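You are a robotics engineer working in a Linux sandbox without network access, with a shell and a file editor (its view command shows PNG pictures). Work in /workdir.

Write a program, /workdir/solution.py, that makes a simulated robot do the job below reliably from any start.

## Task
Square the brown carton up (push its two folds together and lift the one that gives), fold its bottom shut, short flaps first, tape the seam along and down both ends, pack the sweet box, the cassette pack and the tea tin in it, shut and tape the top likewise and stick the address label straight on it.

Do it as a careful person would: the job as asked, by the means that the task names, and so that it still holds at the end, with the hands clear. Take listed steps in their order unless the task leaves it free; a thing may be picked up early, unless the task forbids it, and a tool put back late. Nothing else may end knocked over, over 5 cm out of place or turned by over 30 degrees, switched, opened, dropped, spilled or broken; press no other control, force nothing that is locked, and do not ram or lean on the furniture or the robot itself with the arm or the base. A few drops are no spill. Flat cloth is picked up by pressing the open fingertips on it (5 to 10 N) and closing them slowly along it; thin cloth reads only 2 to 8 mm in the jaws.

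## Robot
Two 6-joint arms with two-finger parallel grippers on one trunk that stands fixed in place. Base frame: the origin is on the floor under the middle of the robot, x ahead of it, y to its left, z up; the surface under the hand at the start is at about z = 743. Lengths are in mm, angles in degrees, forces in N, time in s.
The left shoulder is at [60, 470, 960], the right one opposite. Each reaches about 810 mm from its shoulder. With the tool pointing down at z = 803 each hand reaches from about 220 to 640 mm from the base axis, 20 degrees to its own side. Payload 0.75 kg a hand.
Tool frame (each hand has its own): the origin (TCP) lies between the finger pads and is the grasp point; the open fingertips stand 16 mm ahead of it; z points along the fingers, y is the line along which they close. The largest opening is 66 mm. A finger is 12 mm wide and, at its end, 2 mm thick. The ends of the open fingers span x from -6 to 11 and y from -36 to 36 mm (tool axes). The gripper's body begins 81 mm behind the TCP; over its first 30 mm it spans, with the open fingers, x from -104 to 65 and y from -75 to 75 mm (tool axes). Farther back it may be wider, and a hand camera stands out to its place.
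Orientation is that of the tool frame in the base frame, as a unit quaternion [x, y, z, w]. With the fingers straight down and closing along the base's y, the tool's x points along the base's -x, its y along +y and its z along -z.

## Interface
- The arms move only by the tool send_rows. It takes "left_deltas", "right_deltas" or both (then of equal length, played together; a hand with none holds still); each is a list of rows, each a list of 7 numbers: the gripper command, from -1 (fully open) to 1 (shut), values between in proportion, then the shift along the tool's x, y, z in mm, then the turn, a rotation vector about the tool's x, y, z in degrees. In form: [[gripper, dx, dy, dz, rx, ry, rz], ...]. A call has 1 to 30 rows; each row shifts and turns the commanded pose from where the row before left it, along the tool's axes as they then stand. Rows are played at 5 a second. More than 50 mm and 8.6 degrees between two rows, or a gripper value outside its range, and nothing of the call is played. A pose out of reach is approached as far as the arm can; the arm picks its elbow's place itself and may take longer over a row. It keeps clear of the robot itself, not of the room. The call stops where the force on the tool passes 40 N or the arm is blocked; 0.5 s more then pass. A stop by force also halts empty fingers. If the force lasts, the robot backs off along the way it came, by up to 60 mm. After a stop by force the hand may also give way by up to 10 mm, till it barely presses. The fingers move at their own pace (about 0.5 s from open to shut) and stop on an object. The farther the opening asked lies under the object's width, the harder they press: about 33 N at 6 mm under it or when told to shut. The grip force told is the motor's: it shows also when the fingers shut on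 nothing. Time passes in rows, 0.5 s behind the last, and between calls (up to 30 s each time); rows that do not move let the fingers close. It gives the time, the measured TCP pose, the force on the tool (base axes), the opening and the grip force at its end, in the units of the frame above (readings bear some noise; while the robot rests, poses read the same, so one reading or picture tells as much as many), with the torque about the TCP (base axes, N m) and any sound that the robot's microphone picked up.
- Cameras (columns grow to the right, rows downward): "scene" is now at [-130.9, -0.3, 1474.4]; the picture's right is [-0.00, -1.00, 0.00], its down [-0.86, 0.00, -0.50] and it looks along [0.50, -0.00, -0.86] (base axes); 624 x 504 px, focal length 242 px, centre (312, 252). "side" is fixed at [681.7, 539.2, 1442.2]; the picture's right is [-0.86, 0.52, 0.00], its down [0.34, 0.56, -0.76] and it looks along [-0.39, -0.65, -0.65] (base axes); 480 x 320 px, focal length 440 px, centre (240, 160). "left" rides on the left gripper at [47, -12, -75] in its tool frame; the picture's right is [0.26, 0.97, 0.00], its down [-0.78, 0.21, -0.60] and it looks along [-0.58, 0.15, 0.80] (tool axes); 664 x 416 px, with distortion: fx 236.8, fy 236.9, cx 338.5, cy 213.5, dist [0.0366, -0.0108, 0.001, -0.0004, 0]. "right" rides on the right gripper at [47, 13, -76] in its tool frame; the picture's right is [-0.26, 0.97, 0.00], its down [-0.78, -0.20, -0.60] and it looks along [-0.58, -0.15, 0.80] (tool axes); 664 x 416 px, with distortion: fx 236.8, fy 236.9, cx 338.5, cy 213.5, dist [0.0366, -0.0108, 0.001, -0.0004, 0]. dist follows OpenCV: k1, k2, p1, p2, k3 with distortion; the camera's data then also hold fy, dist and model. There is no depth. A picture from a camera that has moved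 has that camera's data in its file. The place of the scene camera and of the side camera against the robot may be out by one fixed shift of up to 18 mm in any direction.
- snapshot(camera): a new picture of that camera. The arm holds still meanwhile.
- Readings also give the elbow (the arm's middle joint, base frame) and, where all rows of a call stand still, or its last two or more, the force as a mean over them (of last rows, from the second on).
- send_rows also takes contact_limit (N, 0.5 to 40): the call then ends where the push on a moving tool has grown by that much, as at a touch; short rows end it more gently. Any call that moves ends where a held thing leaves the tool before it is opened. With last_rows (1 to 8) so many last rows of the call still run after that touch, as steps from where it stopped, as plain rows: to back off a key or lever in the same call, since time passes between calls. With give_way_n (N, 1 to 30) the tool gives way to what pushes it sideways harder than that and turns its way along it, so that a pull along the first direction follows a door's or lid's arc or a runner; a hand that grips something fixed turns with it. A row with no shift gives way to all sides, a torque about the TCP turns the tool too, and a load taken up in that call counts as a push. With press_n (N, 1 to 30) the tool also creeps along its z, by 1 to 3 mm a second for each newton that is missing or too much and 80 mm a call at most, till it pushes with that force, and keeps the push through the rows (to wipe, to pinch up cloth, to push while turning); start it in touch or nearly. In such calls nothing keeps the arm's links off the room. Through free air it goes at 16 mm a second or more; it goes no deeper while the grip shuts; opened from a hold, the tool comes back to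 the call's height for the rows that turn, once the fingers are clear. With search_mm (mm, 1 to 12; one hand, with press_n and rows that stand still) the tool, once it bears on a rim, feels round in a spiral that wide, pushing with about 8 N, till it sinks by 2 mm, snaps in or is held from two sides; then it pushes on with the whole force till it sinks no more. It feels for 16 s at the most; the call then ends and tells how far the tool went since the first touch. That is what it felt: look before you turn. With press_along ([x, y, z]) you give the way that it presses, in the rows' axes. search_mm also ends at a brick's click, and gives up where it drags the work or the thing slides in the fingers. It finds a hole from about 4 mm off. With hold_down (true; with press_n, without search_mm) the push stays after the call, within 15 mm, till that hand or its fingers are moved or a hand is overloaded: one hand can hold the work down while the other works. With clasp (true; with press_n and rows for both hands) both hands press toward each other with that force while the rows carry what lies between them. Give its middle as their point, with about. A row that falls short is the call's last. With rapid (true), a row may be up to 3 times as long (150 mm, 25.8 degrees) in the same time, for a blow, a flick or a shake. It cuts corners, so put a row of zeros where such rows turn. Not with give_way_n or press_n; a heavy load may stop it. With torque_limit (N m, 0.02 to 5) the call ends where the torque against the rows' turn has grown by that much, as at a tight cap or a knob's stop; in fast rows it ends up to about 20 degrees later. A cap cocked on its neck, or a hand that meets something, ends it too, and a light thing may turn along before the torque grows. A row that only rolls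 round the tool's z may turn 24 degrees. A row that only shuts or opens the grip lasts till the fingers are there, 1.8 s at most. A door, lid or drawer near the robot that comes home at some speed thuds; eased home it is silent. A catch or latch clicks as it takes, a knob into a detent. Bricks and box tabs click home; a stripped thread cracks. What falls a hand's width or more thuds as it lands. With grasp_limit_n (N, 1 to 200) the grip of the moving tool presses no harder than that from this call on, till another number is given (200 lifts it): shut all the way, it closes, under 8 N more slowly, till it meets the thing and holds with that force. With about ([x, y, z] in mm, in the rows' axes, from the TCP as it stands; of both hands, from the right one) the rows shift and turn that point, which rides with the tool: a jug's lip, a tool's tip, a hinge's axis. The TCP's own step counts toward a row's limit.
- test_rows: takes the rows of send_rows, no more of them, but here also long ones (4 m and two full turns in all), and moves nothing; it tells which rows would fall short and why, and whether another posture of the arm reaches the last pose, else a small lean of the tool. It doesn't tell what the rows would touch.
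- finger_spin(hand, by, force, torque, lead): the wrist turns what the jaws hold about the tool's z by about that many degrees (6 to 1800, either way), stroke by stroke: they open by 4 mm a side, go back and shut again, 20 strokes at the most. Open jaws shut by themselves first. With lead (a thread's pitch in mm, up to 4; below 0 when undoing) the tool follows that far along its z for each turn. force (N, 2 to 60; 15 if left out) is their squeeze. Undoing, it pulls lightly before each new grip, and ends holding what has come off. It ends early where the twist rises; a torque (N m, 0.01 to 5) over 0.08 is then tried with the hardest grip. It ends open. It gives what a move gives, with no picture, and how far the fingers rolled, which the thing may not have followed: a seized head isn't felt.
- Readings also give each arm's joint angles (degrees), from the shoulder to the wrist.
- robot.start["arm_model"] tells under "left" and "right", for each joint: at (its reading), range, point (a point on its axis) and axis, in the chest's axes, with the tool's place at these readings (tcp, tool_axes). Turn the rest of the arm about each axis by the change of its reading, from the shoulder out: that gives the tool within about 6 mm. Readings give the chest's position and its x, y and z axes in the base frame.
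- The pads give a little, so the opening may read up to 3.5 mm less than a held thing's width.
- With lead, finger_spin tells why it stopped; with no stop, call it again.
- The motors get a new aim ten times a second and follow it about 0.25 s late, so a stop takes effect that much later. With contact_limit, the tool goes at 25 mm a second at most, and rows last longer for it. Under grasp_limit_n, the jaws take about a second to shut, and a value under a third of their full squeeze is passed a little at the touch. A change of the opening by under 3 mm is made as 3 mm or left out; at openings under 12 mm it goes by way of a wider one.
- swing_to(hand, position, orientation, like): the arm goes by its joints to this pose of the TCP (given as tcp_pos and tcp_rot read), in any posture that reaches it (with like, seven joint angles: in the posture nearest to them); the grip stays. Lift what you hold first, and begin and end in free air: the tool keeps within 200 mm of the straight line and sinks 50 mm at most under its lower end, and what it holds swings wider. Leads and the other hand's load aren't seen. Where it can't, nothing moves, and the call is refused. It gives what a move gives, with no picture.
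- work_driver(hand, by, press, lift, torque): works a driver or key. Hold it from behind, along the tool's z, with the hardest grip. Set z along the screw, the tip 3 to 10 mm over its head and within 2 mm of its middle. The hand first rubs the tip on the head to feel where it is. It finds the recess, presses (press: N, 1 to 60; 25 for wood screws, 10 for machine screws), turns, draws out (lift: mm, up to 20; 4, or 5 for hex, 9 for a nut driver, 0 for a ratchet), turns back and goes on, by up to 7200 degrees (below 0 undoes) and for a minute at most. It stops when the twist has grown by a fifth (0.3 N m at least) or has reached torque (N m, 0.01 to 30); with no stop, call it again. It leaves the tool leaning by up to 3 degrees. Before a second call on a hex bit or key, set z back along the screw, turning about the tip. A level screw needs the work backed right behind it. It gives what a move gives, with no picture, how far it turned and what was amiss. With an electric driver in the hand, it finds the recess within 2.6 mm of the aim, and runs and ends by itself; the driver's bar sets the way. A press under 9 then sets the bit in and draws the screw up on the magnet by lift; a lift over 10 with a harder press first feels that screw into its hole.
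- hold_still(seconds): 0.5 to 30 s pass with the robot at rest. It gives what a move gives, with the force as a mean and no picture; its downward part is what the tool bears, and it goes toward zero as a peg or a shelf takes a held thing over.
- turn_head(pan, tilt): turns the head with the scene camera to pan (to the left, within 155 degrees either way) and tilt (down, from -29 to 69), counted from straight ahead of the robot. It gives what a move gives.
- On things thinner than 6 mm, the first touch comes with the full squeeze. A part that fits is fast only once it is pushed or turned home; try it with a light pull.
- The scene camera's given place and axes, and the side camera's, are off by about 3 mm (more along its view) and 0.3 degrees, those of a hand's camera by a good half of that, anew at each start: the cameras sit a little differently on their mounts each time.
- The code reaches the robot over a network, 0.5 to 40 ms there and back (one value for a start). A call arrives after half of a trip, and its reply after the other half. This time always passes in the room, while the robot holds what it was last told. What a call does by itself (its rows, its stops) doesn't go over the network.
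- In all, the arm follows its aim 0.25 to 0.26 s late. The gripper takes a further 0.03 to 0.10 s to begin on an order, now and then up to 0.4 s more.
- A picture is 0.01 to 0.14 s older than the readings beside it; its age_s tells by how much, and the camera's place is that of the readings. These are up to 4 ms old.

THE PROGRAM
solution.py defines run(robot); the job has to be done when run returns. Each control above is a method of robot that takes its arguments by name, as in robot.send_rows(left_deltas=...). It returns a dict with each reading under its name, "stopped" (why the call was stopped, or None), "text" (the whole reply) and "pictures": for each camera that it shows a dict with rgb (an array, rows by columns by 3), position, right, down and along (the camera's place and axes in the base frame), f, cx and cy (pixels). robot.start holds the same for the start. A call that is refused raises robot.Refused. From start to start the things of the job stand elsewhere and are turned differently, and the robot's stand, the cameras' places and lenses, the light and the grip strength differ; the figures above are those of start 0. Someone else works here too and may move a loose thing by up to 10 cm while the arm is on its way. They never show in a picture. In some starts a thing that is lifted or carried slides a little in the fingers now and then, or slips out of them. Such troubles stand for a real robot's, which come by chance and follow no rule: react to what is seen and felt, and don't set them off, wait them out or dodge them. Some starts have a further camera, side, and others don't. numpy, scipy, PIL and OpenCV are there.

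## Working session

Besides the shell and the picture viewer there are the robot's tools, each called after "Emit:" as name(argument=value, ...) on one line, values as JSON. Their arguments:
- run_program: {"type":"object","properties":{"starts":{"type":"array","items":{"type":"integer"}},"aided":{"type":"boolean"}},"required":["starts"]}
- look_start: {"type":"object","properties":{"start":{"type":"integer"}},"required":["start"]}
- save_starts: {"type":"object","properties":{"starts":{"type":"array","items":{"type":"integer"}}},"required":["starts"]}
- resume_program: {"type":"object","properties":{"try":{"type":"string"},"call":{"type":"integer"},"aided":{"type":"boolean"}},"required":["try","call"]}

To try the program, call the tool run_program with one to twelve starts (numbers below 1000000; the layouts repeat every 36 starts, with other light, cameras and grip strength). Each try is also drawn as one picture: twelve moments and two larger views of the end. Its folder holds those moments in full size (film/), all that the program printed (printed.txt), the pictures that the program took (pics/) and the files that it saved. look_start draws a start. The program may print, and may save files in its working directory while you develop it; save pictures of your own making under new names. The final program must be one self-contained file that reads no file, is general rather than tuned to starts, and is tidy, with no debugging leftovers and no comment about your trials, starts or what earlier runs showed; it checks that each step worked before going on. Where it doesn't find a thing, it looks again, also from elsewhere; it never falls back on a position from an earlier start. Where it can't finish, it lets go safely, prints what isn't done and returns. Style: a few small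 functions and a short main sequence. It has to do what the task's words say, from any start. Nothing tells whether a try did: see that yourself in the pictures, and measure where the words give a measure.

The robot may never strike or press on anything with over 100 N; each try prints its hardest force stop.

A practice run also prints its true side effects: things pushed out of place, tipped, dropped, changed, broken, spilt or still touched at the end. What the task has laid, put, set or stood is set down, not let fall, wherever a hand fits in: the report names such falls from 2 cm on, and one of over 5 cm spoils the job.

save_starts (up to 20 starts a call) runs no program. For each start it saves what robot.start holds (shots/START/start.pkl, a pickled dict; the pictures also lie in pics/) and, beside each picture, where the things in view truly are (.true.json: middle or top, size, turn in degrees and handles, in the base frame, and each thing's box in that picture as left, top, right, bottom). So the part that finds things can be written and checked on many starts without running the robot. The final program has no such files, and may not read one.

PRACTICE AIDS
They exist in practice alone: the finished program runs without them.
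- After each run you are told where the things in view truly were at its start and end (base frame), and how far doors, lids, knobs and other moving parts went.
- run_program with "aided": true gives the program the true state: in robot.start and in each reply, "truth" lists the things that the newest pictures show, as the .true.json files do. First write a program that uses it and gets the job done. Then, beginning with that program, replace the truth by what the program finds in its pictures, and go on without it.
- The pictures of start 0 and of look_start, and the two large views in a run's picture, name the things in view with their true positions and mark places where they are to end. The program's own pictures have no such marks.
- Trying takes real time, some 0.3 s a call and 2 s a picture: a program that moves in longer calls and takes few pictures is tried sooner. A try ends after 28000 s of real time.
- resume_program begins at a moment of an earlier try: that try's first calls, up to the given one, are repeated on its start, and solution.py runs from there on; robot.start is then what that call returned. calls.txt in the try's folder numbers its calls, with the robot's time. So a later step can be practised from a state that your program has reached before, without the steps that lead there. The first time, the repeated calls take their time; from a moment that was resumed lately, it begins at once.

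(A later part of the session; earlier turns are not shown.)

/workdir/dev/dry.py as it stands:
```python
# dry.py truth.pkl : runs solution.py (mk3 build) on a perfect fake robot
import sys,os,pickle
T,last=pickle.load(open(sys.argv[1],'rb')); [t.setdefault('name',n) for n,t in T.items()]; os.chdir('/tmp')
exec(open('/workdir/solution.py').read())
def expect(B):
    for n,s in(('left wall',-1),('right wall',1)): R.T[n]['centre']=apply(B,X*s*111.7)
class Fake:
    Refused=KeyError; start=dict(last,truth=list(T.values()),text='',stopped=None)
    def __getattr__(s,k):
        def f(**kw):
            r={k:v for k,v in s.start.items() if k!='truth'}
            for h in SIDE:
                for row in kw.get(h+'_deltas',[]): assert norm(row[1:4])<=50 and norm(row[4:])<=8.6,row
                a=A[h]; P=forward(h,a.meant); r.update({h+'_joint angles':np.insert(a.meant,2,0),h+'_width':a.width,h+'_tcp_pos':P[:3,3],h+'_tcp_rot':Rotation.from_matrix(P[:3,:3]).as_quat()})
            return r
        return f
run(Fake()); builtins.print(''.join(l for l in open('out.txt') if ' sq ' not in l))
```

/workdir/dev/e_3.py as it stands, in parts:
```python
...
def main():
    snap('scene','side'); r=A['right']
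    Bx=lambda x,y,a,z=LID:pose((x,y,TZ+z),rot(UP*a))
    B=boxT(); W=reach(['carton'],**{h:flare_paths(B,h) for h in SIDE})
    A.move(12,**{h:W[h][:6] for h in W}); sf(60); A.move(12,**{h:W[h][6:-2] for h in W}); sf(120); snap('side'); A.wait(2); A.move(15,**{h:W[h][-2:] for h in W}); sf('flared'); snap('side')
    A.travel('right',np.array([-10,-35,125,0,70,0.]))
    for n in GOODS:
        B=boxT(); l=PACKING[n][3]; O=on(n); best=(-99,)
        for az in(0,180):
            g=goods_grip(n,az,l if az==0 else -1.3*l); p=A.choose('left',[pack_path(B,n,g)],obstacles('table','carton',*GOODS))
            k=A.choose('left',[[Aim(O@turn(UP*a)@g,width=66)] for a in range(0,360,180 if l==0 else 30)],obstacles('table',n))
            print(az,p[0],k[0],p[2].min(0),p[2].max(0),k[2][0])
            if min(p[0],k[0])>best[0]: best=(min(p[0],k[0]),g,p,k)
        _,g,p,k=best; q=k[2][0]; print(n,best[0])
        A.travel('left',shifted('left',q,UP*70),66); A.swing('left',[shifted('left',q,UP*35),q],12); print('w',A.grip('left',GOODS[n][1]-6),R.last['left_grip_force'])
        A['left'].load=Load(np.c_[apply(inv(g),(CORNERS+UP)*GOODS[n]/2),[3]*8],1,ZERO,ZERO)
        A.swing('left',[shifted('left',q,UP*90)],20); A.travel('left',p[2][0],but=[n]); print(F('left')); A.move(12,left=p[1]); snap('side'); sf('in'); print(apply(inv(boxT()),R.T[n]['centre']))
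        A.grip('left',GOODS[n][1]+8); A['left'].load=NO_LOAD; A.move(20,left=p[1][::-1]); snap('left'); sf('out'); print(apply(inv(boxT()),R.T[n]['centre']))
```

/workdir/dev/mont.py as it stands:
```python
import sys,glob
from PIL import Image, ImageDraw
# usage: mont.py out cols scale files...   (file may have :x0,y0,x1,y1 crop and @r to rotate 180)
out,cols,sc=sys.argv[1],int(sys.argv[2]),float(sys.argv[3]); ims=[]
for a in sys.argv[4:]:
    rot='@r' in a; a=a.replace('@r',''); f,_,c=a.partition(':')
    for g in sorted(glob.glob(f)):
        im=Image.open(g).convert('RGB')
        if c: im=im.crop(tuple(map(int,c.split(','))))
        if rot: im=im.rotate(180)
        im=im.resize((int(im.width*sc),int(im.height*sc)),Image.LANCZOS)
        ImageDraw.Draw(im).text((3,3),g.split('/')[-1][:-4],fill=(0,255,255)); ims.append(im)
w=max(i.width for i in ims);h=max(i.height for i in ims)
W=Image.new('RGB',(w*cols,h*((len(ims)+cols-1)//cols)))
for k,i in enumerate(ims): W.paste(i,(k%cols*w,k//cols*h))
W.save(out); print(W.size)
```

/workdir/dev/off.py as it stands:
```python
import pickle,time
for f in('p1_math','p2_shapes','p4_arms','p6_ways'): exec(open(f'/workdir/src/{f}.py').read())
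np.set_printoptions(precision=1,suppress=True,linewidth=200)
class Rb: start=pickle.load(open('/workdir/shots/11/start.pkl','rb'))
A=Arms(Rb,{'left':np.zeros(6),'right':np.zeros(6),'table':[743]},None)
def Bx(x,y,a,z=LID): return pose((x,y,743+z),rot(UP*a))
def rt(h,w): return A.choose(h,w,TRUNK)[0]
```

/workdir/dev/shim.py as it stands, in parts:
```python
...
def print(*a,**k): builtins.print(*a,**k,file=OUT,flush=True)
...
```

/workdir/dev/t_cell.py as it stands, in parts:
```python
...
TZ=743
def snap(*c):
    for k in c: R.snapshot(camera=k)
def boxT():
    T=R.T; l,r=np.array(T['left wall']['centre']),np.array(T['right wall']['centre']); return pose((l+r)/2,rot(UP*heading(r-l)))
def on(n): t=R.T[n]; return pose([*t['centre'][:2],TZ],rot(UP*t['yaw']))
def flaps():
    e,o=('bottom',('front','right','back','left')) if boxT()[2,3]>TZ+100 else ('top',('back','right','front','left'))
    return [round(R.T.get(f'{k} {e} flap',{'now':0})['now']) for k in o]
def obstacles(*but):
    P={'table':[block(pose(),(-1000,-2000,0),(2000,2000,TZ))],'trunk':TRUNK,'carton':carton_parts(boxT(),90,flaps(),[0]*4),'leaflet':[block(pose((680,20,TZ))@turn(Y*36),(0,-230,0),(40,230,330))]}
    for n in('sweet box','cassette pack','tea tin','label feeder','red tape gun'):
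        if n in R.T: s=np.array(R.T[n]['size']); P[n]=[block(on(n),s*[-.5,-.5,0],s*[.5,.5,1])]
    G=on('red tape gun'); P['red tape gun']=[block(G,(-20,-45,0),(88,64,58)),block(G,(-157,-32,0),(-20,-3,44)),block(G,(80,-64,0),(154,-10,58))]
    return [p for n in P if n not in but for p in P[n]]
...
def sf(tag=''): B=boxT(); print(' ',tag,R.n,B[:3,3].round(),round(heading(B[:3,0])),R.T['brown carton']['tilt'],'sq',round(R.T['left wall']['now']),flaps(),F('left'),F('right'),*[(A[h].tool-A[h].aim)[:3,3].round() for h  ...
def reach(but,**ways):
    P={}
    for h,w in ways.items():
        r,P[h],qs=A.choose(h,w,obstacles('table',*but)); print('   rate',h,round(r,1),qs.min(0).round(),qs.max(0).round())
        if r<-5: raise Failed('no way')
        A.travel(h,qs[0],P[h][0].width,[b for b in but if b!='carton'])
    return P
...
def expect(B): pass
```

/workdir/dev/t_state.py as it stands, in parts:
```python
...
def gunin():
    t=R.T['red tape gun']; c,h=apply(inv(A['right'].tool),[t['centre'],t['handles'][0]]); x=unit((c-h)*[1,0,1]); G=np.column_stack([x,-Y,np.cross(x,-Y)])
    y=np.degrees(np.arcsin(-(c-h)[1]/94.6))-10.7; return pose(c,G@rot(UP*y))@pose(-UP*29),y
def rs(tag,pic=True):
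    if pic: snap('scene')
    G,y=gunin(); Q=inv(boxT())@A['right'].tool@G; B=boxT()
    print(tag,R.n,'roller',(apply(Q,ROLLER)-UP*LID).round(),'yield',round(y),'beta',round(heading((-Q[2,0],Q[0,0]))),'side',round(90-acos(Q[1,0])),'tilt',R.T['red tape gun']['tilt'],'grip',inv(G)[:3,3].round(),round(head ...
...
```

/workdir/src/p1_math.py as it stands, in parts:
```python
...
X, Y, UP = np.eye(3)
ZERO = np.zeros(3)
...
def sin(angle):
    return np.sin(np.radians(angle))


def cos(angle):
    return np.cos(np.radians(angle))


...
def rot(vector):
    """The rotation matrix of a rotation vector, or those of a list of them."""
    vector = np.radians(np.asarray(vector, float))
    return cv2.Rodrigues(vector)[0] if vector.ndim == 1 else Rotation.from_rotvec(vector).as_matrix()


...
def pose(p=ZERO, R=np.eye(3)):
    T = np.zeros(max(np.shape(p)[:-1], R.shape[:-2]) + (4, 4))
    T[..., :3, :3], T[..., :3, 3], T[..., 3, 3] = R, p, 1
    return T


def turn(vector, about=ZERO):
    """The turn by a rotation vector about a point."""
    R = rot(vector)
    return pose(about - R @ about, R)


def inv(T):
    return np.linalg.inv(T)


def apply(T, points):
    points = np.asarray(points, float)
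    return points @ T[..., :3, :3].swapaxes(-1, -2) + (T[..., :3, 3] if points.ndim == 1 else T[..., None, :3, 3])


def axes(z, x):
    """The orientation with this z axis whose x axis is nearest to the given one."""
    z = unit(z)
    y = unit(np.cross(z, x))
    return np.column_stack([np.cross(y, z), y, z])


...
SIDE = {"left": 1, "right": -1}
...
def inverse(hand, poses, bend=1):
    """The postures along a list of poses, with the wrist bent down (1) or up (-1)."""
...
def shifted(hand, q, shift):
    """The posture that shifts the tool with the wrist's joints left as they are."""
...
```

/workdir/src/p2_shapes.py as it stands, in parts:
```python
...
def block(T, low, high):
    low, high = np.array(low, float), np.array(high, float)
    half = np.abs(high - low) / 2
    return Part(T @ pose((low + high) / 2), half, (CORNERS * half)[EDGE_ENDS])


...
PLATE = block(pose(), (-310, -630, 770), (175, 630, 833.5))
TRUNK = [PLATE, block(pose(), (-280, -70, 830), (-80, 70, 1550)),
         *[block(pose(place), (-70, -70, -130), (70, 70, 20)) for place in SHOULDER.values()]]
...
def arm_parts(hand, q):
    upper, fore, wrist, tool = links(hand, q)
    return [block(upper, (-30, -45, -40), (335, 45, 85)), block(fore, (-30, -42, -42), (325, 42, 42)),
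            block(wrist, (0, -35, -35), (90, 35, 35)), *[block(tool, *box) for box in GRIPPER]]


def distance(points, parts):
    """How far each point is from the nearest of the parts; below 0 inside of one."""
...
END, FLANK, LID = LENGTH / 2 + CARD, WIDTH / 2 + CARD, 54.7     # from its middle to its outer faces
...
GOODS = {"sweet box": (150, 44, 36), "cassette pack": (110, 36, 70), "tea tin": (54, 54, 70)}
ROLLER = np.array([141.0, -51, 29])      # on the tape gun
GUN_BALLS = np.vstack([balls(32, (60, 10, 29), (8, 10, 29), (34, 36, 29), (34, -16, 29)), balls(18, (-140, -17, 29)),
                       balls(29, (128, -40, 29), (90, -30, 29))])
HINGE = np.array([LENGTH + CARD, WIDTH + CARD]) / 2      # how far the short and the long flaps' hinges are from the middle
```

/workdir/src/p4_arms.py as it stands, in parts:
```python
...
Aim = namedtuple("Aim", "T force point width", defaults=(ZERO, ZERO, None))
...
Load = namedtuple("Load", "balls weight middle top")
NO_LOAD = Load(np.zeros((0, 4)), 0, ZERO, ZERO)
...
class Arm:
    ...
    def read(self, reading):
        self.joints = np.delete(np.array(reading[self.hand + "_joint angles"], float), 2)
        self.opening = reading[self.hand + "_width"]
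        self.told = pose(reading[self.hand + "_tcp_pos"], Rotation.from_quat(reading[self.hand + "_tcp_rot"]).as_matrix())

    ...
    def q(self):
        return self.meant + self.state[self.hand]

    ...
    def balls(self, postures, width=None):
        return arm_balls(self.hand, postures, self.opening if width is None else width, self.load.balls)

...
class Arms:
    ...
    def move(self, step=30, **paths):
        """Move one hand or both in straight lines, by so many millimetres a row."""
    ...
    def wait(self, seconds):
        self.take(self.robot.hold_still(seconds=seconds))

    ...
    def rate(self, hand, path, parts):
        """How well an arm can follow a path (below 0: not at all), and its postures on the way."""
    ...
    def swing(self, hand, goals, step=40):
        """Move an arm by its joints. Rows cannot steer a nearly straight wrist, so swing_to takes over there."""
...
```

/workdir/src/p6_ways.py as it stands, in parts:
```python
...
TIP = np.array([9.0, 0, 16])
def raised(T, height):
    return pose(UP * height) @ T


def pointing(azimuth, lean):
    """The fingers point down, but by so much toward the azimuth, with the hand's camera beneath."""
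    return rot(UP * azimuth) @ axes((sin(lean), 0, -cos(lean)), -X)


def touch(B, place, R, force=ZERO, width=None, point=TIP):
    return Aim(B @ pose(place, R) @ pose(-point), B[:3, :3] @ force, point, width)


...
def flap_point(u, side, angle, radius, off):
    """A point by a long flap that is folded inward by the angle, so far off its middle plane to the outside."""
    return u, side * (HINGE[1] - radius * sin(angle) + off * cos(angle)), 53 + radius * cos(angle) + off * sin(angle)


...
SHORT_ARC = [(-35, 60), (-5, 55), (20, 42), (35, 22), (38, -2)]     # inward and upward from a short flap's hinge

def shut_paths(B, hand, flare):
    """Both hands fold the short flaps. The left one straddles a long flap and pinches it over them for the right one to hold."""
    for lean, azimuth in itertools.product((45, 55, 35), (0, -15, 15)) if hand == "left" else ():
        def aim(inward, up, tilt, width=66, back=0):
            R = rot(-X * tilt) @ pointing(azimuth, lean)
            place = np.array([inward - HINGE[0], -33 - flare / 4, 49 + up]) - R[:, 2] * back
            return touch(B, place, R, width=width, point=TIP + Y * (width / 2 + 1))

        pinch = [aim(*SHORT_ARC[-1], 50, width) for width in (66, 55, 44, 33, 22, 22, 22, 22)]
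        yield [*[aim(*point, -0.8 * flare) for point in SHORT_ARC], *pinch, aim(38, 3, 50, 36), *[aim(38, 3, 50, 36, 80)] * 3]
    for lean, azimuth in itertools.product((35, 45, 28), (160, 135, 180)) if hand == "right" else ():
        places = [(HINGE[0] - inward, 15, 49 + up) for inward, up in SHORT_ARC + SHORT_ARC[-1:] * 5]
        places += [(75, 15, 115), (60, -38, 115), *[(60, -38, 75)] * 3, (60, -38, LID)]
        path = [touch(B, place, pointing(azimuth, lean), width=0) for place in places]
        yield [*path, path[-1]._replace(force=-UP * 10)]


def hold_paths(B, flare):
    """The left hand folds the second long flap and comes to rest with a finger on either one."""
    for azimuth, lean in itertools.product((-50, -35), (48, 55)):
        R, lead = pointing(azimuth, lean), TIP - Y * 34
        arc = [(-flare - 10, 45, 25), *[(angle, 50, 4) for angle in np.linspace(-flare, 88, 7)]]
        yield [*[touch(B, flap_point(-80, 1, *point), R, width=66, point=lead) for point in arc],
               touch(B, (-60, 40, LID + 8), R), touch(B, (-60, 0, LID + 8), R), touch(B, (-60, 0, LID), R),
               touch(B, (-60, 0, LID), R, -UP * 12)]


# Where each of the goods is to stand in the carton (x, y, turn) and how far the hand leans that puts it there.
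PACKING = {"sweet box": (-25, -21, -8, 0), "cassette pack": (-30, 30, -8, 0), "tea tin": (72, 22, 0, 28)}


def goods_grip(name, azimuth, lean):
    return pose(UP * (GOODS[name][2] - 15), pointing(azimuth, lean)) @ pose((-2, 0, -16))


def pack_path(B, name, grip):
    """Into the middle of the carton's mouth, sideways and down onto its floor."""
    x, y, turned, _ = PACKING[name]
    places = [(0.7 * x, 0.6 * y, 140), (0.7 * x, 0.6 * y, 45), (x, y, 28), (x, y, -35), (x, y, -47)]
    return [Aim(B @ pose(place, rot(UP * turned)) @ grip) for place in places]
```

```bash
cd /workdir && python3 - <<'E'
s=open('src/p6_ways.py').read()
i=s.index('def shut_paths'); 
s=s[:i]+'''def shut_paths(B, hand, flare):
    """Both hands fold the short flaps. The left one straddles the far long flap and pinches it over them for the right one to hold."""
    for lean, azimuth in itertools.product((45, 55, 35), (0, 15, -15)) if hand == "left" else ():
        def aim(inward, up, tilt, width=66, back=0):
            R = rot(X * tilt) @ pointing(azimuth, lean)
            place = np.array([inward - HINGE[0], 33 + flare / 4, 49 + up]) - R[:, 2] * back
            return touch(B, place, R, width=width, point=TIP - Y * (width / 2 + 1))

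        pinch = [aim(*SHORT_ARC[-1], 50, width) for width in (66, 55, 44, 33, 22, 22, 22, 22)]
        yield [*[aim(*point, -0.8 * flare) for point in SHORT_ARC], *pinch, aim(38, 3, 50, 36), *[aim(38, 3, 50, 36, 80)] * 3]
    for lean, azimuth in itertools.product((35, 45, 28), (160, 135, 180)) if hand == "right" else ():
        places = [(HINGE[0] - inward, -15, 49 + up) for inward, up in SHORT_ARC + SHORT_ARC[-1:] * 5]
        places += [(75, -15, 115), (50, 38, 115), *[(50, 38, 75)] * 3, (50, 38, LID)]
        path = [touch(B, place, pointing(azimuth, lean), width=0) for place in places]
        yield [*path, path[-1]._replace(force=-UP * 10)]


def fold_paths(B, flare):
    """The left hand folds the near long flap."""
    for azimuth, lean in itertools.product((50, 30, 70), (55, 45)):
        arc = [(-flare - 10, 90, 25), (-flare - 6, 58, 14), *[(angle, 55, 6) for angle in np.linspace(-flare, 84, 7)], (90, 50, 0)]
        yield [touch(B, flap_point(-20, -1, *point), pointing(azimuth, lean), width=0) for point in arc]


def hold_paths(B):
    """The left hand presses both long flaps shut, with a finger on either one."""
    for azimuth, lean in itertools.product((-50, -35), (48, 55)):
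        yield [*[touch(B, (-70, 0, LID + up), pointing(0, 40), width=66) for up in (75, 10)],
               *[touch(B, (-60, 0, LID + up), pointing(azimuth, lean), -UP * push) for up, push in ((10, 0), (0, 0), (0, 16))]]


# Where each of the goods is to stand in the carton (x, y, turn) and how far the hand leans that puts it there.
PACKING = {"sweet box": (-25, 21, 8, 0), "cassette pack": (-30, -30, 8, 0), "tea tin": (72, -22, 0, 28)}


def goods_grip(name, azimuth, lean):
    return pose(UP * (GOODS[name][2] - 15), pointing(azimuth, lean)) @ pose((-2, 0, -16))


def pack_path(B, name, grip):
    """Into the middle of the carton's mouth, sideways and down onto its floor."""
    x, y, turned, _ = PACKING[name]
    places = [(0.6 * x, -25, 105), (0.7 * x, 0.6 * y, 45), (x, y, 25), (x, y, -35), (x, y, -47)]
    return [Aim(B @ pose(place, rot(UP * turned)) @ grip) for place in places]
'''
open('src/p6_ways.py','w').write(s)
s=open('dev/e_3.py').read()
s=''.join(l for l in s.splitlines(True) if 'print(az' not in l)
s=s.replace("    B=boxT(); W=reach(['carton'],**{h:flare","    #").replace("    A.move(12,**{h:W[h][:6]","    #")
s+='''    shut(61)
def shut(fl):
    snap('scene'); B=boxT(); W=reach(['carton',*GOODS],**{h:shut_paths(B,h,fl) for h in SIDE})
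    for a,b in((0,3),(3,5),(5,6),(6,10),(10,13),(13,15),(15,17)):
        A.move(10,**{h:W[h][a:b] for h in W}); snap('side'); sf(b)
    W=reach(['carton',*GOODS],left=fold_paths(B,fl)); A.move(12,left=W['left'][:5]); snap('side'); sf('fold'); A.move(12,left=W['left'][5:]); A.wait(2); snap('side'); sf('folded')
    A.move(15,**{h:[A[h].aim,raised(A[h].aim,80)] for h in SIDE}); snap('side'); sf('free')
'''
open('dev/e_3.py','w').write(s)
E
sed -n '272,282p' runs/067_start11/calls.txt; ./mk3 dev/e_3.py; timeout 200 python3 dev/dry.py runs/066*/truth.pkl | grep -v "^\["
```

```text
272 506.2 s swing_to
273 512.8 s send_rows
274 514.0 s send_rows
275 517.5 s send_rows
276 519.3 s send_rows
277 519.3 s snapshot
278 521.8 s hold_still
279 524.6 s send_rows
280 524.6 s snapshot
281 529.3 s send_rows
282 533.2 s send_rows
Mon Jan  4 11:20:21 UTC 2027
sweet box 12.0
w 38 16.4
cassette pack 12.0
w 30 16.4
tea tin 11.714543489613257
w 48 16.4
   rate left 10.8 [  18.   21.   79. -119.  -75.  -44.] [ 43.  48. 141. -14. -32. 122.]
   rate right 11.6 [ 41.   5.  92.  23.  20. -55.] [ 49.  27. 118.  36.  36. -38.]
   rate left 11.2 [ 63.  12. 109. -76.  17.  74.] [ 85.  23. 120. -57.  31. 108.]
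cpu 1.1731933490000002
```

Emit:
resume_program(try="067_start11", call=280, aided=true)

```text
start 11: the program ran to its end; ended at 665 s after 71 calls; force stops 0; side effects: none; picture: runs/068_start11/film.png
truly, at the start (base frame, mm): brown carton middle [380.0, 9.0, 745.0], turned -91.0 degrees; sweet box middle [442.0, 231.0, 761.0], turned -141.0 degrees; brown carton inside top [333.0, 9.0, 821.0], turned -91.0 degrees; cassette pack middle [306.0, 297.0, 778.0], turned -71.0 degrees; tea tin middle [585.0, 190.0, 778.0], turned 13.0 degrees; address label middle [552.0, 307.0, 818.0], turned -89.0 degrees; brown carton front bottom flap middle [289.0, 10.0, 745.0], turned to 0.0 degrees (shut 90.0, open 0.0); label feeder middle [590.0, 308.0, 780.0], turned -89.0 degrees; brown carton left bottom flap middle [293.0, 45.0, 751.0], turned to 0.0 degrees (shut 90.0, open 0.0); brown carton back bottom flap middle [287.0, -140.0, 754.0], turned to 0.0 degrees (shut 90.0, open 0.0); brown carton left wall middle [381.0, 44.0, 751.0], turned to 2.0 degrees (shut 90.0, open 0.0); brown carton back wall middle [378.0, -141.0, 754.0], turned to 178.0 degrees (shut 90.0, open 0.0); brown carton left top flap middle [468.0, 43.0, 751.0], turned to 0.0 degrees (shut 90.0, open 0.0); brown carton front top flap middle [472.0, 8.0, 745.0], turned to 0.0 degrees (shut 90.0, open 0.0); brown carton back top flap middle [470.0, -142.0, 754.0], turned to 0.0 degrees (shut 90.0, open 0.0)
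truly, at the end (base frame, mm): brown carton middle [455.0, -1.0, 798.0], turned -91.0 degrees; sweet box middle [400.0, 24.0, 768.0], turned 96.0 degrees; cassette pack middle [351.0, 22.0, 784.0], turned -82.0 degrees; tea tin middle [355.0, -73.0, 785.0], turned -1.0 degrees; address label middle [552.0, 307.0, 818.0], turned -89.0 degrees; brown carton back top flap middle [324.0, -4.0, 882.0], turned to 36.5 degrees (shut 90.0, open 0.0); brown carton front top flap middle [429.0, 0.0, 878.0], turned to 44.6 degrees (shut 90.0, open 0.0); brown carton right top flap middle [376.0, -76.0, 848.0], turned to 88.3 degrees (shut 90.0, open 0.0); brown carton left top flap middle [382.0, 71.0, 848.0], turned to 88.5 degrees (shut 90.0, open 0.0); brown carton back wall middle [302.0, -4.0, 798.0], turned to 92.5 degrees (shut 90.0, open 0.0); brown carton right wall middle [376.0, -114.0, 798.0], turned to 87.5 degrees (shut 90.0, open 0.0); brown carton left wall middle [381.0, 109.0, 798.0], turned to 87.5 degrees (shut 90.0, open 0.0); brown carton back bottom flap middle [340.0, -5.0, 745.0], turned to 90.0 degrees (shut 90.0, open 0.0); brown carton right bottom flap middle [376.0, -76.0, 748.0], turned to 89.7 degrees (shut 90.0, open 0.0); brown carton left bottom flap middle [382.0, 71.0, 748.0], turned to 89.7 degrees (shut 90.0, open 0.0); brown carton front bottom flap middle [417.0, 0.0, 745.0], turned to 90.0 degrees (shut 90.0, open 0.0)
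truly, parts that move: brown carton front bottom flap turns from 90 (shut) to 0 (open) degrees: 0 at the start, 0 to 90.1 on the way, 90 at the end; brown carton left bottom flap turns from 90 (shut) to 0 (open) degrees: 0 at the start, 0 to 89.8 on the way, 89.7 at the end; brown carton back bottom flap turns from 90 (shut) to 0 (open) degrees: 0 at the start, 0 to 90.1 on the way, 90 at the end; brown carton left wall turns from 90 (shut) to 0 (open) degrees: 2 at the start, 2 to 87.5 on the way, 87.5 at the end; brown carton back wall turns from 90 (shut) to 0 (open) degrees: 178 at the start, 92.5 to 178 on the way, 92.5 at the end; brown carton left top flap turns from 90 (shut) to 0 (open) degrees: 0 at the start, 0 to 90 on the way, 88.5 at the end; brown carton front top flap turns from 90 (shut) to 0 (open) degrees: 0 at the start, -108.7 to 90.3 on the way, 44.6 at the end; brown carton back top flap turns from 90 (shut) to 0 (open) degrees: 0 at the start, -111.6 to 87.1 on the way, 36.5 at the end
```

```bash
cd /workdir && SKIP="scene\|left" ./last 4 0.7 13; R=$(ls -dt runs/* | head -1); python3 dev/mont.py v/a.png 5 1.5 $(ls $R/pics/*side.png | tail -13 | sed 's/$/:120,60,340,260/')
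```

```text
runs/068_start11 351 665.2 s snapshot
sweet box 12.0
w 43.1 20.1
[-2 4 -4]
 in 13 [374 3 799] -91 89 sq 88 [-62, 1, -60, 1] [2 0 5] [5 0 2] [4 -3 9] [-1 -1 -0]
[-26.6 24.9 -23 ]
 out 16 [382 2 798] -90 90 sq 88 [-61, 1, -60, 1] [4 -8 1] [4 -0 1] [1 -1 -5] [-1 -1 -0]
[-26.1 20.4 -30 ]
cassette pack 12.0
w 34.6 19.6
[1 -3 2]
 in 25 [382 2 798] -90 90 sq 88 [-61, 1, -60, 1] [1 -1 1] [4 0 0] [2 -2 -1] [-1 -0 0]
[-26.9 -27.6 -11 ]
 out 28 [382 2 798] -90 90 sq 88 [-61, 1, -60, 1] [-6 9 -4] [4 -0 1] [-0 -1 -2] [-1 -0 0]
[-23.9 -28.6 -14 ]
tea tin 7.434119520845728
w 52.4 20.1
[-5 7 -3]
 in 36 [382 2 798] -90 90 sq 88 [-61, 1, -60, 1] [2 -2 1] [4 -0 2] [-1 -2 1] [-1 -0 0]
[72.1 -22.2 -9 ]
 out 39 [378 1 798] -91 90 sq 88 [-61, 1, -60, 1] [0 1 -3] [5 0 1] [1 -0 -8] [-1 -0 0]
[71.5 -21.9 -13 ]
 rate left 8.3 [20 15 62 -129 -85 -51] [47 54 139 -1 -18 133]
 rate right 11.6 [40 5 92 23 20 -55] [48 27 118 36 36 -38]
 3 47 [378 1 798] -91 90 sq 88 [-61, 31, -60, 32] [-7 8 4] [-4 -8 2] [3 6 -0] [4 -4 0]
 5 49 [378 1 798] -91 90 sq 88 [-61, 89, -60, 85] [-4 3 5] [3 3 6] [3 -1 6] [3 3 5]
 6 52 [379 0 798] -92 90 sq 88 [-61, 92, 9, 87] [-4 6 14] [3 -0 5] [3 -1 11] [2 3 3]
 10 54 [379 0 798] -92 90 sq 88 [-61, 92, 40, 88] [1 9 14] [1 -0 4] [11 5 12] [2 3 3]
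 13 56 [380 -1 798] -91 90 sq 88 [-61, 86, 55, 89] [3 4 12] [4 1 6] [10 4 11] [5 1 6]
 15 58 [378 -2 798] -91 90 sq 88 [-61, 86, 55, 89] [2 -3 -4] [3 0 7] [1 -0 1] [5 2 5]
 17 60 [378 -2 798] -91 90 sq 88 [-61, 90, 90, 90] [3 -4 -3] [5 5 15] [1 -0 1] [5 2 1]
 rate left 11.2 [62 13 108 -76 16 71] [84 23 120 -55 29 107]
 fold 66 [379 -2 798] -91 90 sq 88 [-10, 90, 90, 90] [-2 0 -4] [3 0 18] [-3 1 -7] [5 1 0]
 folded 69 [378 -2 798] -91 90 sq 88 [87, 90, 90, 90] [-0 -0 5] [2 1 20] [0 -2 6] [5 1 0]
 free 71 [378 -2 798] -91 90 sq 88 [36, 88, 45, 88] [0 0 -4] [0 -0 -4] [-2 1 -5] [1 1 -6]
cpu 1.28649601
(1344, 896)
(1650, 900)
```

View /workdir/v/a.png

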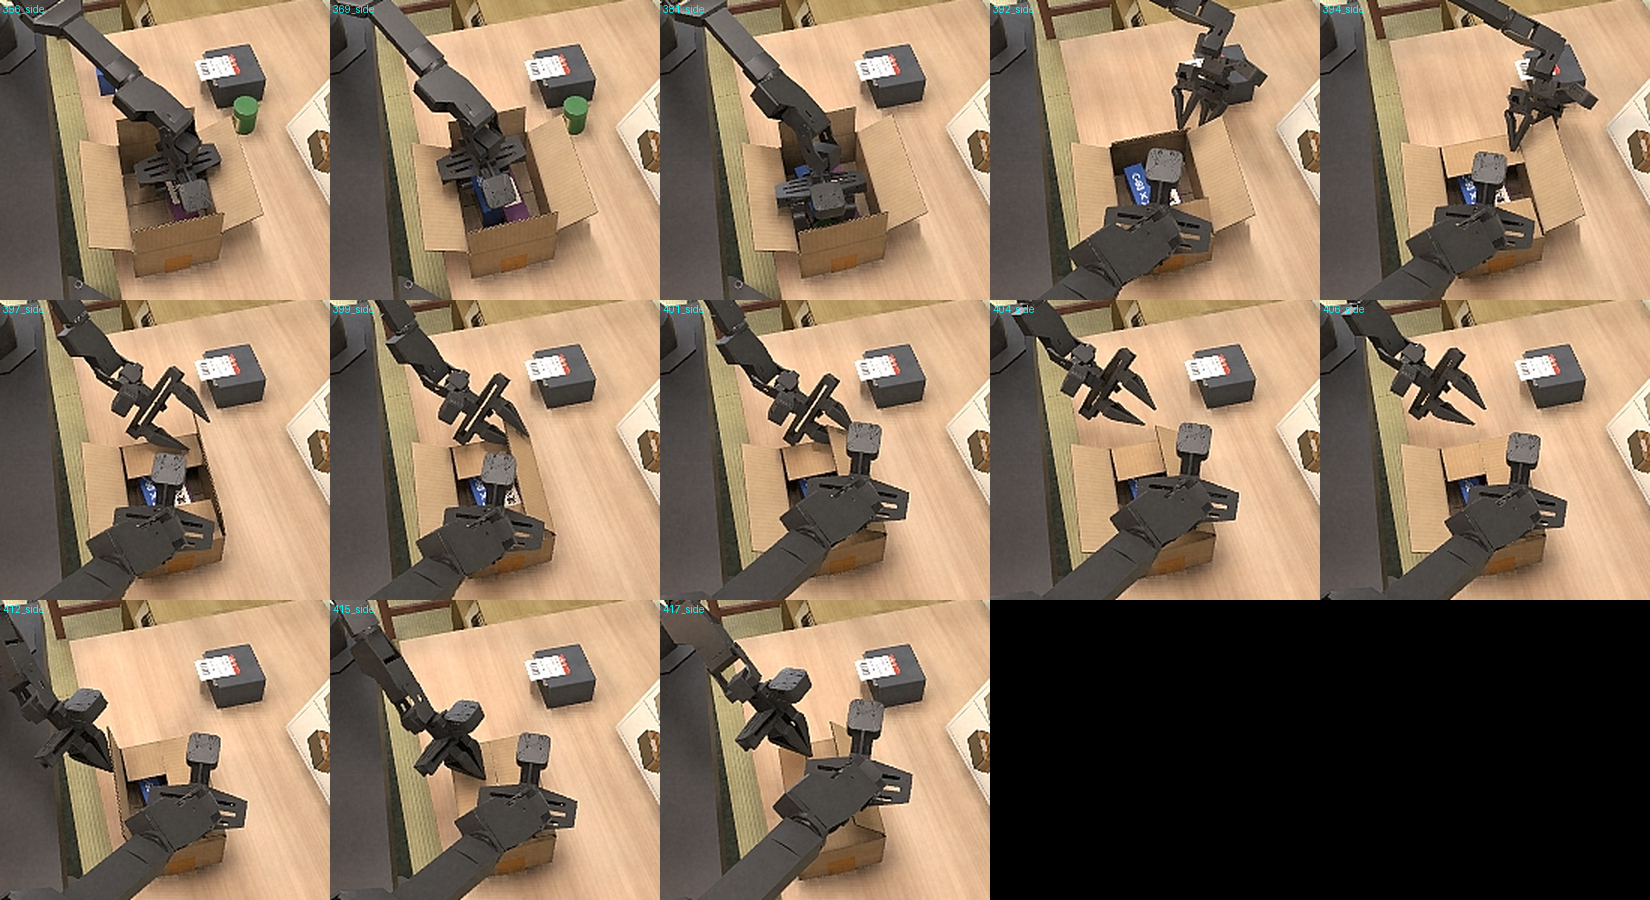

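```bash
cd /workdir
python3 - <<'E'
s=open('src/p6_ways.py').read()
i=s.index('def fold_paths'); j=s.index('# Where each of the goods')
s=s[:i]+'''def hold_paths(B, flare):
    """The left hand folds the near long flap and comes to rest with a finger on either one."""
    for azimuth, lean in itertools.product((0, -20, 20), (48, 58, 38)):
        R, lead = pointing(azimuth, lean), TIP + Y * 34
        arc = [(-flare - 10, 45, 30), *[(angle, 50, 6) for angle in np.linspace(-flare, 86, 7)]]
        yield [*[touch(B, flap_point(-80, -1, *point), R, width=66, point=lead) for point in arc], touch(B, (-70, 0, LID + 9), R),
               *[touch(B, (-60, 0, LID + up), pointing(-50, 48), -UP * push) for up, push in ((9, 0), (0, 0), (0, 14))]]


def aside_path(B):
    """The left hand makes way for the tape gun and holds the carton down beside the seam."""
    return [touch(B, (-60, 0, LID + 8), pointing(-50, 48), width=66),
            *[touch(B, (-45, 58, LID + up), pointing(-55, 52), -UP * push, 0) for up, push in ((8, 0), (0, 0), (0, 18))]]


GUN_GRIP = pose((-60, -17.5, 24), axes((cos(50), 0, -sin(50)), UP))


def rolling(B, grip, u, down, face, slant, twist=0, push=0, v=0):
    """The roller bears on the carton so far along and below its top; face is -90 on the first end, 0 on top, 90 on the last.

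    The gun slants by so much from the upright, and the hand is turned on by twist, as the gun yields in its grip."""
    normal, travel = np.array([-sin(face), 0, cos(face)]), np.array([-cos(face), 0, -sin(face)])
    R = rot(-travel * 8) @ axes(-Y, (sin(slant), 0, -cos(slant))) @ rot(X * twist / 2)
    T = B @ pose((u, v, LID - down) + 15 * normal, R) @ pose(-ROLLER) @ turn(-UP * twist, grip[:3, 3]) @ grip
    return Aim(T, B[:3, :3] @ (0.35 * travel - normal) * push, apply(inv(grip), ROLLER))


FIRST_END = [(END + 22, 55, -90, 12), (END, 55, -90, 12), (END, 55, -90, 12, 8, 4), (END, 0, -90, 20, 8, 4),
             (END, 0, -45, 22, 6, 4), (END - 5, 0, 0, 24, 5, 5), (80, 0, 0, 24, 3, 8), (30, 0, 0, 22, 2, 8)]
SEAM = [(-100, 0, 0, 22, 1, 8), (-END - 10, 0, 0, 22, 1, 4), (-END - 12, -5, 45, 35, -2), (-END - 14, 18, 90, 66, -3)]
LAST_END = [(-END, down, 90, 66, -7, 8) for down in (14, 20, 32, 44, 56)]
CUT = [(-END, 58, 90, 50, -6, 4), (-END, 58, 90, 42, -6, 4), (-END - 25, 55, 90, 46, -3), (-END - 30, -40, 90, 30)]


def tape_path(B, grip):
    return [rolling(B, grip, *point) for point in FIRST_END + SEAM + LAST_END + CUT]


'''+s[j:]
open('src/p6_ways.py','w').write(s)
E
cat > /tmp/f.py <<'E'
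exec(open('dev/off.py').read())
grip=GUN_GRIP@turn(Y*0)
print(GUN_GRIP.round(2))
grip=pose((-66, -17.5, 24), axes((cos(42), 0, -sin(42)), UP))
L=Load(np.c_[apply(inv(grip),GUN_BALLS[:,:3]),GUN_BALLS[:,3]],5,ZERO,ZERO)
for yaw in(-30,-45,-60):
  print('yaw',yaw)
  for x in(480,430,380,330):
    out=[]
    for y in(0,-70,-140,-210):
        o=[]
        for z,fl in((129,0),(LID,61)):
            B=Bx(x,y,yaw,z); A['right'].load=NO_LOAD
            sh=min(rt(h,shut_paths(B,h,fl)) for h in SIDE); ho=rt('left',hold_paths(B,fl)); a,q=A.rate('left',aside_path(B),TRUNK)
            A['right'].load=L; t=A.rate('right',tape_path(B,grip),TRUNK+arm_parts('left',q[-1])[:3])[0]
            o.append('%3d%3d%3d'%(sh,min(ho,a),t))
        out.append(' /'.join(o))
    print(x,' | '.join(out))
E
timeout 300 python3 /tmp/f.py
```

```text
[[  0.8   0.    0.6 -60. ]
 [  0.   -1.    0.  -17.5]
 [  0.6   0.   -0.8  24. ]
 [  0.    0.    0.    1. ]]
yaw -30
480 -39 11-19 /-31  7  5 | -28  9 11 /-20 10  5 | -20  8 11 /  3 -3  5 | -28-41 11 /-21-40  5
430 -18 10  0 /  7  8  0 |  11  9  0 / 10 10  0 |  10  7  0 /  8  0  0 | -21-36 11 / -4-36  5
380   9  9-24 / 10  4-24 |  11  9-24 /  8  6-24 |  11  7-24 /  8  1-24 |  -7-33  6 /  0-33  5
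330  11  8-39 /  0  0-40 |  11  8-49 /  0  0-49 |  10  6-29 /  0  0-29 |   1-32-16 / -1-33-16
yaw -45
480 -12 11-48 /  8  9-43 |  11 10-19 / 10 11  2 |  11 -5 11 /  7  0  5 |   7-38 11 /  0-34  5
430   8 11-49 /  9  8-44 |  11  9 -4 /  8 10  2 |  11 11 11 /  8 11  5 |   9-21 11 /  0-10  5
380  10 11-52 /  8  2-48 |  11 11-18 /  8  4 -2 |  11 10 -8 /  8  2 -8 |  11 10 -8 /  5  0 -8
330  11  9-57 /  6  0-52 |  11 11-24 /  6  0-19 |  11 10-15 /  7  0 -8 |  10  6-32 /  0  0-32
yaw -60
480   8 11-100 /  9  6-96 |   9-24-66 /  8-19-61 |  11-44-31 /  6-39-27 |  11-65 10 /  1-61 11
430   8 11-99 /  9 11-95 |   9 11-65 /  9  8-60 |  11-24-30 /  7-20-25 |  11-48 11 /  3-43  5
380   7 11-100 / 10  2-96 |  10  9-65 /  9  2-61 |  10 10-31 /  7  3-26 |  11-31 11 /  7-26  5
330   9 11-102 /  8  0-98 |  11 11-68 /  7  0-63 |  10  9-34 / 10  0-29 |  11 -3  0 /  8  0  0
```

```bash
cd /workdir && cat > /tmp/f.py <<'E'
exec(open('dev/off.py').read())
grip=pose((-66, -17.5, 24), axes((cos(42), 0, -sin(42)), UP))
A['right'].load=Load(np.c_[apply(inv(grip),GUN_BALLS[:,:3]),GUN_BALLS[:,3]],5,ZERO,ZERO)
for s in((380,-70,-30,129),(380,-140,-45,LID),(430,-140,-45,LID),(430,0,-45,LID)):
    B=Bx(*s); a,ql=A.rate('left',aside_path(B),TRUNK); P=tape_path(B,grip)
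    r,q=A.rate('right',P,[]); print(s,r)
    q=inverse('right',np.array([a.T for a in P]),np.sign(q[0,4])); m,rr=A['right'].balls(q,20)
    for k in(0,2,3,7,9,11,12,16,18,19,20):
        d=distance(m[k],TRUNK)-rr; e=distance(m[k],arm_parts('left',ql[-1])[:3])-rr
        print('  ',k,q[k].round(),'trunk',round(d.min()),d.argmin(),'left',round(e.min()),e.argmin())
E
timeout 300 python3 /tmp/f.py; grep -h grip runs/053*/out.txt | cut -c1-170 | sed -n '1p;3p;8p;14p'
```

```text
(380, -70, -30, 129) 11.203039931024707
   0 [ 36.  12.  81.   3.  44. -22.] trunk 117 0 left 202 23
   2 [ 37.  10.  83.   6.  44. -15.] trunk 118 0 left 201 23
   3 [44.  8. 77. -8. 51. -6.] trunk 120 0 left 185 55
   7 [ 59.  -6.  96. -23.  40.   4.] trunk 126 0 left 138 55
   9 [ 84.   0.  89. -43.  55.  32.] trunk 125 0 left 80 52
   11 [107.  32.  78. -76.  79.  32.] trunk -43 6 left 99 52
   12 [106.  30.  81. -78.  79.  29.] trunk -32 6 left 85 52
   16 [106.  34.  84. -80.  78.  35.] trunk -32 6 left 98 54
   18 [ 96.  16.  90. -63.  61.  31.] trunk 56 6 left 64 54
   19 [100.  21.  84. -63.  67.  34.] trunk 19 6 left 81 54
   20 [ 90.  12.  69. -40.  69.  15.] trunk 95 6 left 72 52
(380, -140, -45, 54.7) 11.245886858830255
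   0 [ 31.   1. 109. -11.  26.  -3.] trunk 124 0 left 205 23
   2 [ 33.   0. 111.  -6.  26.   2.] trunk 125 0 left 204 23
   3 [ 41.  -2. 104. -23.  38.  16.] trunk 126 0 left 186 55
   7 [ 60. -11. 115. -48.  37.  39.] trunk 125 0 left 138 55
   9 [ 84.   3. 100. -55.  57.  56.] trunk 98 57 left 80 52
   11 [102.  45.  69. -73.  87.  38.] trunk -10 6 left 101 52
   12 [101.  43.  73. -75.  87.  36.] trunk -1 6 left 88 52
   16 [101.  48.  74. -75.  86.  41.] trunk -1 6 left 99 52
   18 [ 93.  25.  91. -65.  67.  47.] trunk 75 6 left 66 54
   19 [ 96.  31.  83. -64.  72.  47.] trunk 44 6 left 83 54
   20 [ 88.  14.  80. -48.  68.  35.] trunk 93 57 left 73 52
(430, -140, -45, 54.7) 11.216296878538692
   0 [ 27.   9.  99.  -5.  28. -11.] trunk 119 0 left 202 23
   2 [ 28.   8. 101.   0.  28.  -6.] trunk 121 0 left 201 23
   3 [ 36.   5.  96. -18.  37.   8.] trunk 123 0 left 185 55
   7 [ 52.  -5. 110. -42.  32.  29.] trunk 126 0 left 138 55
   9 [ 77.   4.  98. -53.  51.  50.] trunk 123 0 left 80 52
   11 [ 96.  43.  72. -76.  82.  38.] trunk 40 6 left 98 52
   12 [ 95.  42.  76. -78.  82.  36.] trunk 49 6 left 85 52
   16 [ 95.  46.  77. -78.  81.  41.] trunk 18 27 left 97 54
   18 [ 87.  25.  91. -67.  62.  44.] trunk 101 0 left 64 54
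   19 [ 90.  31.  84. -66.  67.  45.] trunk 94 6 left 80 54
   20 [ 82.  15.  79. -46.  64.  30.] trunk 114 0 left 72 52
(430, 0, -45, 54.7) -44.894871580770335
   0 [ 42.  24.  77. -20.  39.  12.] trunk 99 0 left 204 23
   2 [ 44.  23.  78. -17.  38.  19.] trunk 101 0 left 200 23
   3 [ 50.  24.  68. -26.  50.  22.] trunk 100 0 left 191 55
   7 [ 64.  17.  81. -44.  45.  35.] trunk 111 0 left 134 55
   9 [ 80.  33.  56. -47.  63.  40.] trunk 93 0 left 82 52
   11 [ 95.  75. -16. -73.  89.   9.] trunk 51 6 left 88 57
   12 [ 94.  75. -11. -75.  88.   5.] trunk 59 5 left 83 57
   16 [ 94.  79. -11. -75.  87.   8.] trunk 59 5 left 89 57
   18 [ 87.  62.  24. -56.  78.  16.] trunk 74 0 left 72 54
   19 [ 90.  69.   1. -58.  83.  14.] trunk 73 0 left 88 52
   20 [ 84.  55.   1. -42.  85.  12.] trunk 76 0 left 81 57
near 7 roller [148.  -0. -57.] yield -1 beta 12 side -2 tilt 90 grip [-69. -21.  19.] 40 [ 6.  4. -1.] 21.8 [90, 90]
(113.5, 0, -90, 20, 8, 4) 9 roller [122.  10.   5.] yield 6 beta 19 side 1 tilt 92 grip [-71. -21.  19.] 38 [ 3. -1. -5.] 23.7 [90, 90]
(-127.5, -18, 90, 66, -3, 0, 0) 15 roller [-142.    4.  -11.] yield -2 beta 66 side 11 tilt 91 grip [-72. -22.  15.] 37 [ 2. -8. -5.] 21.8 [90, 90]
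(-113.5, -58, 90, 50, -6, 4) 22 roller [-128.  -11.  -67.] yield -9 beta 48 side 5 tilt 94 grip [-72. -22.  14.] 40 [-3.  7. -5.] 23.7 [90, 90]
```

```bash
cd /workdir && python3 - <<'E'
s=open('src/p2_shapes.py').read()
s=s.replace("block(pose(), (-280, -70, 830), (-80, 70, 1550)),","block(pose(), (-250, -45, 830), (-160, 45, 1400)), block(pose(), (-250, -70, 1380), (-80, 70, 1550)),")
open('src/p2_shapes.py','w').write(s)
E
cat > /tmp/f.py <<'E'
exec(open('dev/off.py').read())
grip=pose((-70, -20, 19), axes((cos(40), 0, -sin(40)), UP))
L=Load(np.c_[apply(inv(grip),GUN_BALLS[:,:3]),GUN_BALLS[:,3]],5,ZERO,ZERO)
for yaw in(-25,-35,-45,-55):
  print('yaw',yaw)
  for x in(480,430,380,330):
    out=[]
    for y in(-40,-90,-140,-190):
        o=[]
        for z,fl in((129,0),(LID,61)):
            B=Bx(x,y,yaw,z); A['right'].load=NO_LOAD
            sh=min(rt(h,shut_paths(B,h,fl)) for h in SIDE); ho=rt('left',hold_paths(B,fl)); a,q=A.rate('left',aside_path(B),TRUNK)
            A['right'].load=L; t=A.rate('right',tape_path(B,grip),TRUNK+arm_parts('left',q[-1])[:3])[0]
            o.append('%3d%3d%3d'%(sh,min(ho,a),t))
        out.append(' /'.join(o))
    print(x,' | '.join(out))
E
timeout 300 python3 /tmp/f.py
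```

```text
yaw -25
480 -44 10-12 /-35 10  5 | -36  9 11 /-28  4  5 | -31-19 11 /-22-18  5 | -27-42 11 /-19-42  5
430 -21  8 11 /  1  8  5 |   0 10 11 / 10  5  5 |   8  0 11 /  7 -5  5 | -20-38 11 / -2-38  5
380  11  9 10 /  8  5  5 |  11  8  9 /  8  5  5 |  11  6  7 /  8 -3  5 |  -4-35  4 /  1-35  3
330  11  7-14 /  0 -3-14 |  11  7-14 /  0  0-14 |  11  7  0 /  0 -3 -7 |   1-34 -2 / -4-35 -7
yaw -35
480 -21  9  0 /  1  9  5 |  -3 11 11 /  8  9  5 |   7  9 11 /  4  2  5 |   4-21 11 / -3-20  5
430   8 11  5 /  9  8  5 |  11 10 11 /  8 11  5 |  11 11 11 /  8  6  5 |  11 -9 11 /  1 -7  5
380  11 10  7 /  9  4  5 |  11  9 11 /  7  6  5 |  11 11 11 /  6  2  5 |   8  1 10 /  5 -4  5
330  11  9  0 /  2  0 -5 |  11  9 -7 /  2  0 -7 |  11 11 -7 /  2  0 -7 |  10  4 -4 /  2 -3 -5
yaw -45
480  10  9-38 /  9 11-30 |  11 11-17 /  8 10  4 |  11 -5 11 /  7  0  5 |  10-31 11 /  2-27  5
430  10 11-36 /  8 10-31 |  10 10  0 /  7 10  4 |  11 11 11 /  8 11  5 |   9 -1 11 /  6  1  5
380  11 11-39 /  8  2-35 |  11 11 -5 /  8  6  2 |  11 10 11 /  8  2  5 |  10 11 11 /  5  0  5
330  11 10-45 /  6  0-40 |  11 11-21 /  6  0 -6 |  11 10  7 /  7  0  2 |  11 10  6 /  3  0  2
yaw -55
480   9 11-70 /  9  7-66 |  11-19-46 / 11 -4-41 |  11-34-21 /  9-29 -9 |  10-49 11 /  3-45  9
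430  10 10-70 /  9 10-66 |  10 10-45 / 10 11-41 |  11 -3-21 /  7  1 -7 |  11-31 11 /  7-27  5
380  11 11-72 / 10  4-67 |  11 11-47 /  7  4-42 |  11 10-23 /  7  5-18 |  11 -2 11 /  8  0  5
330  11 11-75 /  8  0-70 |  10 11-51 /  7  0-46 |  11 10-26 /  7  0-21 |  11 11 11 /  7  0  5
```

```bash
cd /workdir && sed -n '317,321p' runs/068_start11/calls.txt; sed -i 's/GUN_GRIP = pose((-60,/GUN_GRIP = pose((-56,/' src/p6_ways.py; sed -n '/^def gunin/,/^def run/p' dev/t_state.py | head -n -1 >> dev/t_cell.py; cp dev/e_3.py dev/e_pack_ok.py; cat > dev/e_3.py <<'E'
def carry(P,paths=slide_paths):
    W=reach(['carton',*GOODS],**{h:paths(P,h) for h in SIDE})
    A.move(12,**{h:W[h][:4] for h in W}); A.move(20,**{h:W[h][4:-3] for h in W}); sf('down'); A.move(12,**{h:W[h][-3:] for h in W}); expect(P[-1]); snap('scene'); sf('free')
def shut(fl):
    snap('scene'); B=boxT(); W=reach(['carton',*GOODS],**{h:shut_paths(B,h,fl) for h in SIDE})
    for a,b in((0,5),(5,10),(10,13),(13,17)):
        A.move(10,**{h:W[h][a:b] for h in W}); sf(b)
    B=boxT(); W=reach(['carton',*GOODS],left=hold_paths(B,fl)); A.move(12,left=W['left'][:4]); snap('side'); sf('fold'); A.move(12,left=W['left'][4:]); snap('side'); sf('folded')
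    A.move(15,right=[A['right'].aim,raised(A['right'].aim,80)]); sf('free')
def tape():
    n='red tape gun'; r=A['right']; O=on(n); k,q=A.rate('right',[Aim(O@GUN_GRIP,width=66)],obstacles('table',n)); q=q[0]; print('gun',k,q)
    A.travel('right',shifted('right',q,UP*70),66); A.swing('right',[shifted('right',q,UP*35),q],10); print('w',A.grip('right',0))
    r.load=Load(np.c_[apply(inv(GUN_GRIP),GUN_BALLS[:,:3]),GUN_BALLS[:,3]],5,apply(inv(GUN_GRIP),(20,0,29)),GUN_GRIP[2,:3])
    A.swing('right',[shifted('right',q,UP*50),shifted('right',q,UP*110)],12); snap('scene')
    hold=lambda:inv(gunin()[0]) if r.opening>10 else GUN_GRIP
    B=boxT(); g=hold(); k,qs=A.rate('right',tape_path(B,g),TRUNK); print('tape',k); A.travel('right',qs[0],but=[n]); rs('near'); g=hold()
    def go(step,L): A.move(step,right=[rolling(B,g,*l) for l in L]); rs(L[-1][:3],0)
    go(5,FIRST_END[:3]); go(4,FIRST_END[3:6]); go(6,FIRST_END[6:]); A.move(12,left=aside_path(B)); go(7,SEAM[:1]); go(6,SEAM[1:])
    o=0
    for u,*l in LAST_END: go(4,[(u+o,*l)]); o+=.7*(inv(B)@r.tool-inv(B)@r.aim)[0,3]
    snap('side'); go(5,CUT[:2]); go(10,CUT[2:]); snap('scene'); g=hold()
    k,q=A.rate('right',[O@g],obstacles('table',n)); q=q[0]; A.travel('right',shifted('right',q,UP*60),but=[n]); A.swing('right',[shifted('right',q,UP*30),q],10); A.grip('right',66); r.load=NO_LOAD; A.swing('right',[shifted('right',q,UP*80)],15)
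    A.move(15,left=[A['left'].aim,raised(A['left'].aim,80)]); A.travel('left',np.array([30,-25,115,0,70,0.])); snap('side'); sf()
def main():
    snap('scene','side')
    carry([boxT(),pose((410,-110,TZ+LID),rot(UP*-40))]); shut(61); tape()
E
./mk3 dev/e_3.py; timeout 200 python3 dev/dry.py runs/068*/truth.pkl | grep -v roller
```

```text
317 609.3 s send_rows
318 612.1 s send_rows
319 612.1 s snapshot
320 612.1 s snapshot
321 615.2 s send_rows
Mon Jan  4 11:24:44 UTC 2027
   rate left -6.1 [ 41.  16.  80. -82. -45. -23.] [ 80.  43. 131. 129.  -6. 125.]
Traceback (most recent call last):
  File "<string>", line 661, in run
  File "<string>", line 698, in main
  File "<string>", line 674, in carry
  File "<string>", line 650, in reach
Failed: no way

cpu 0.04567589
```

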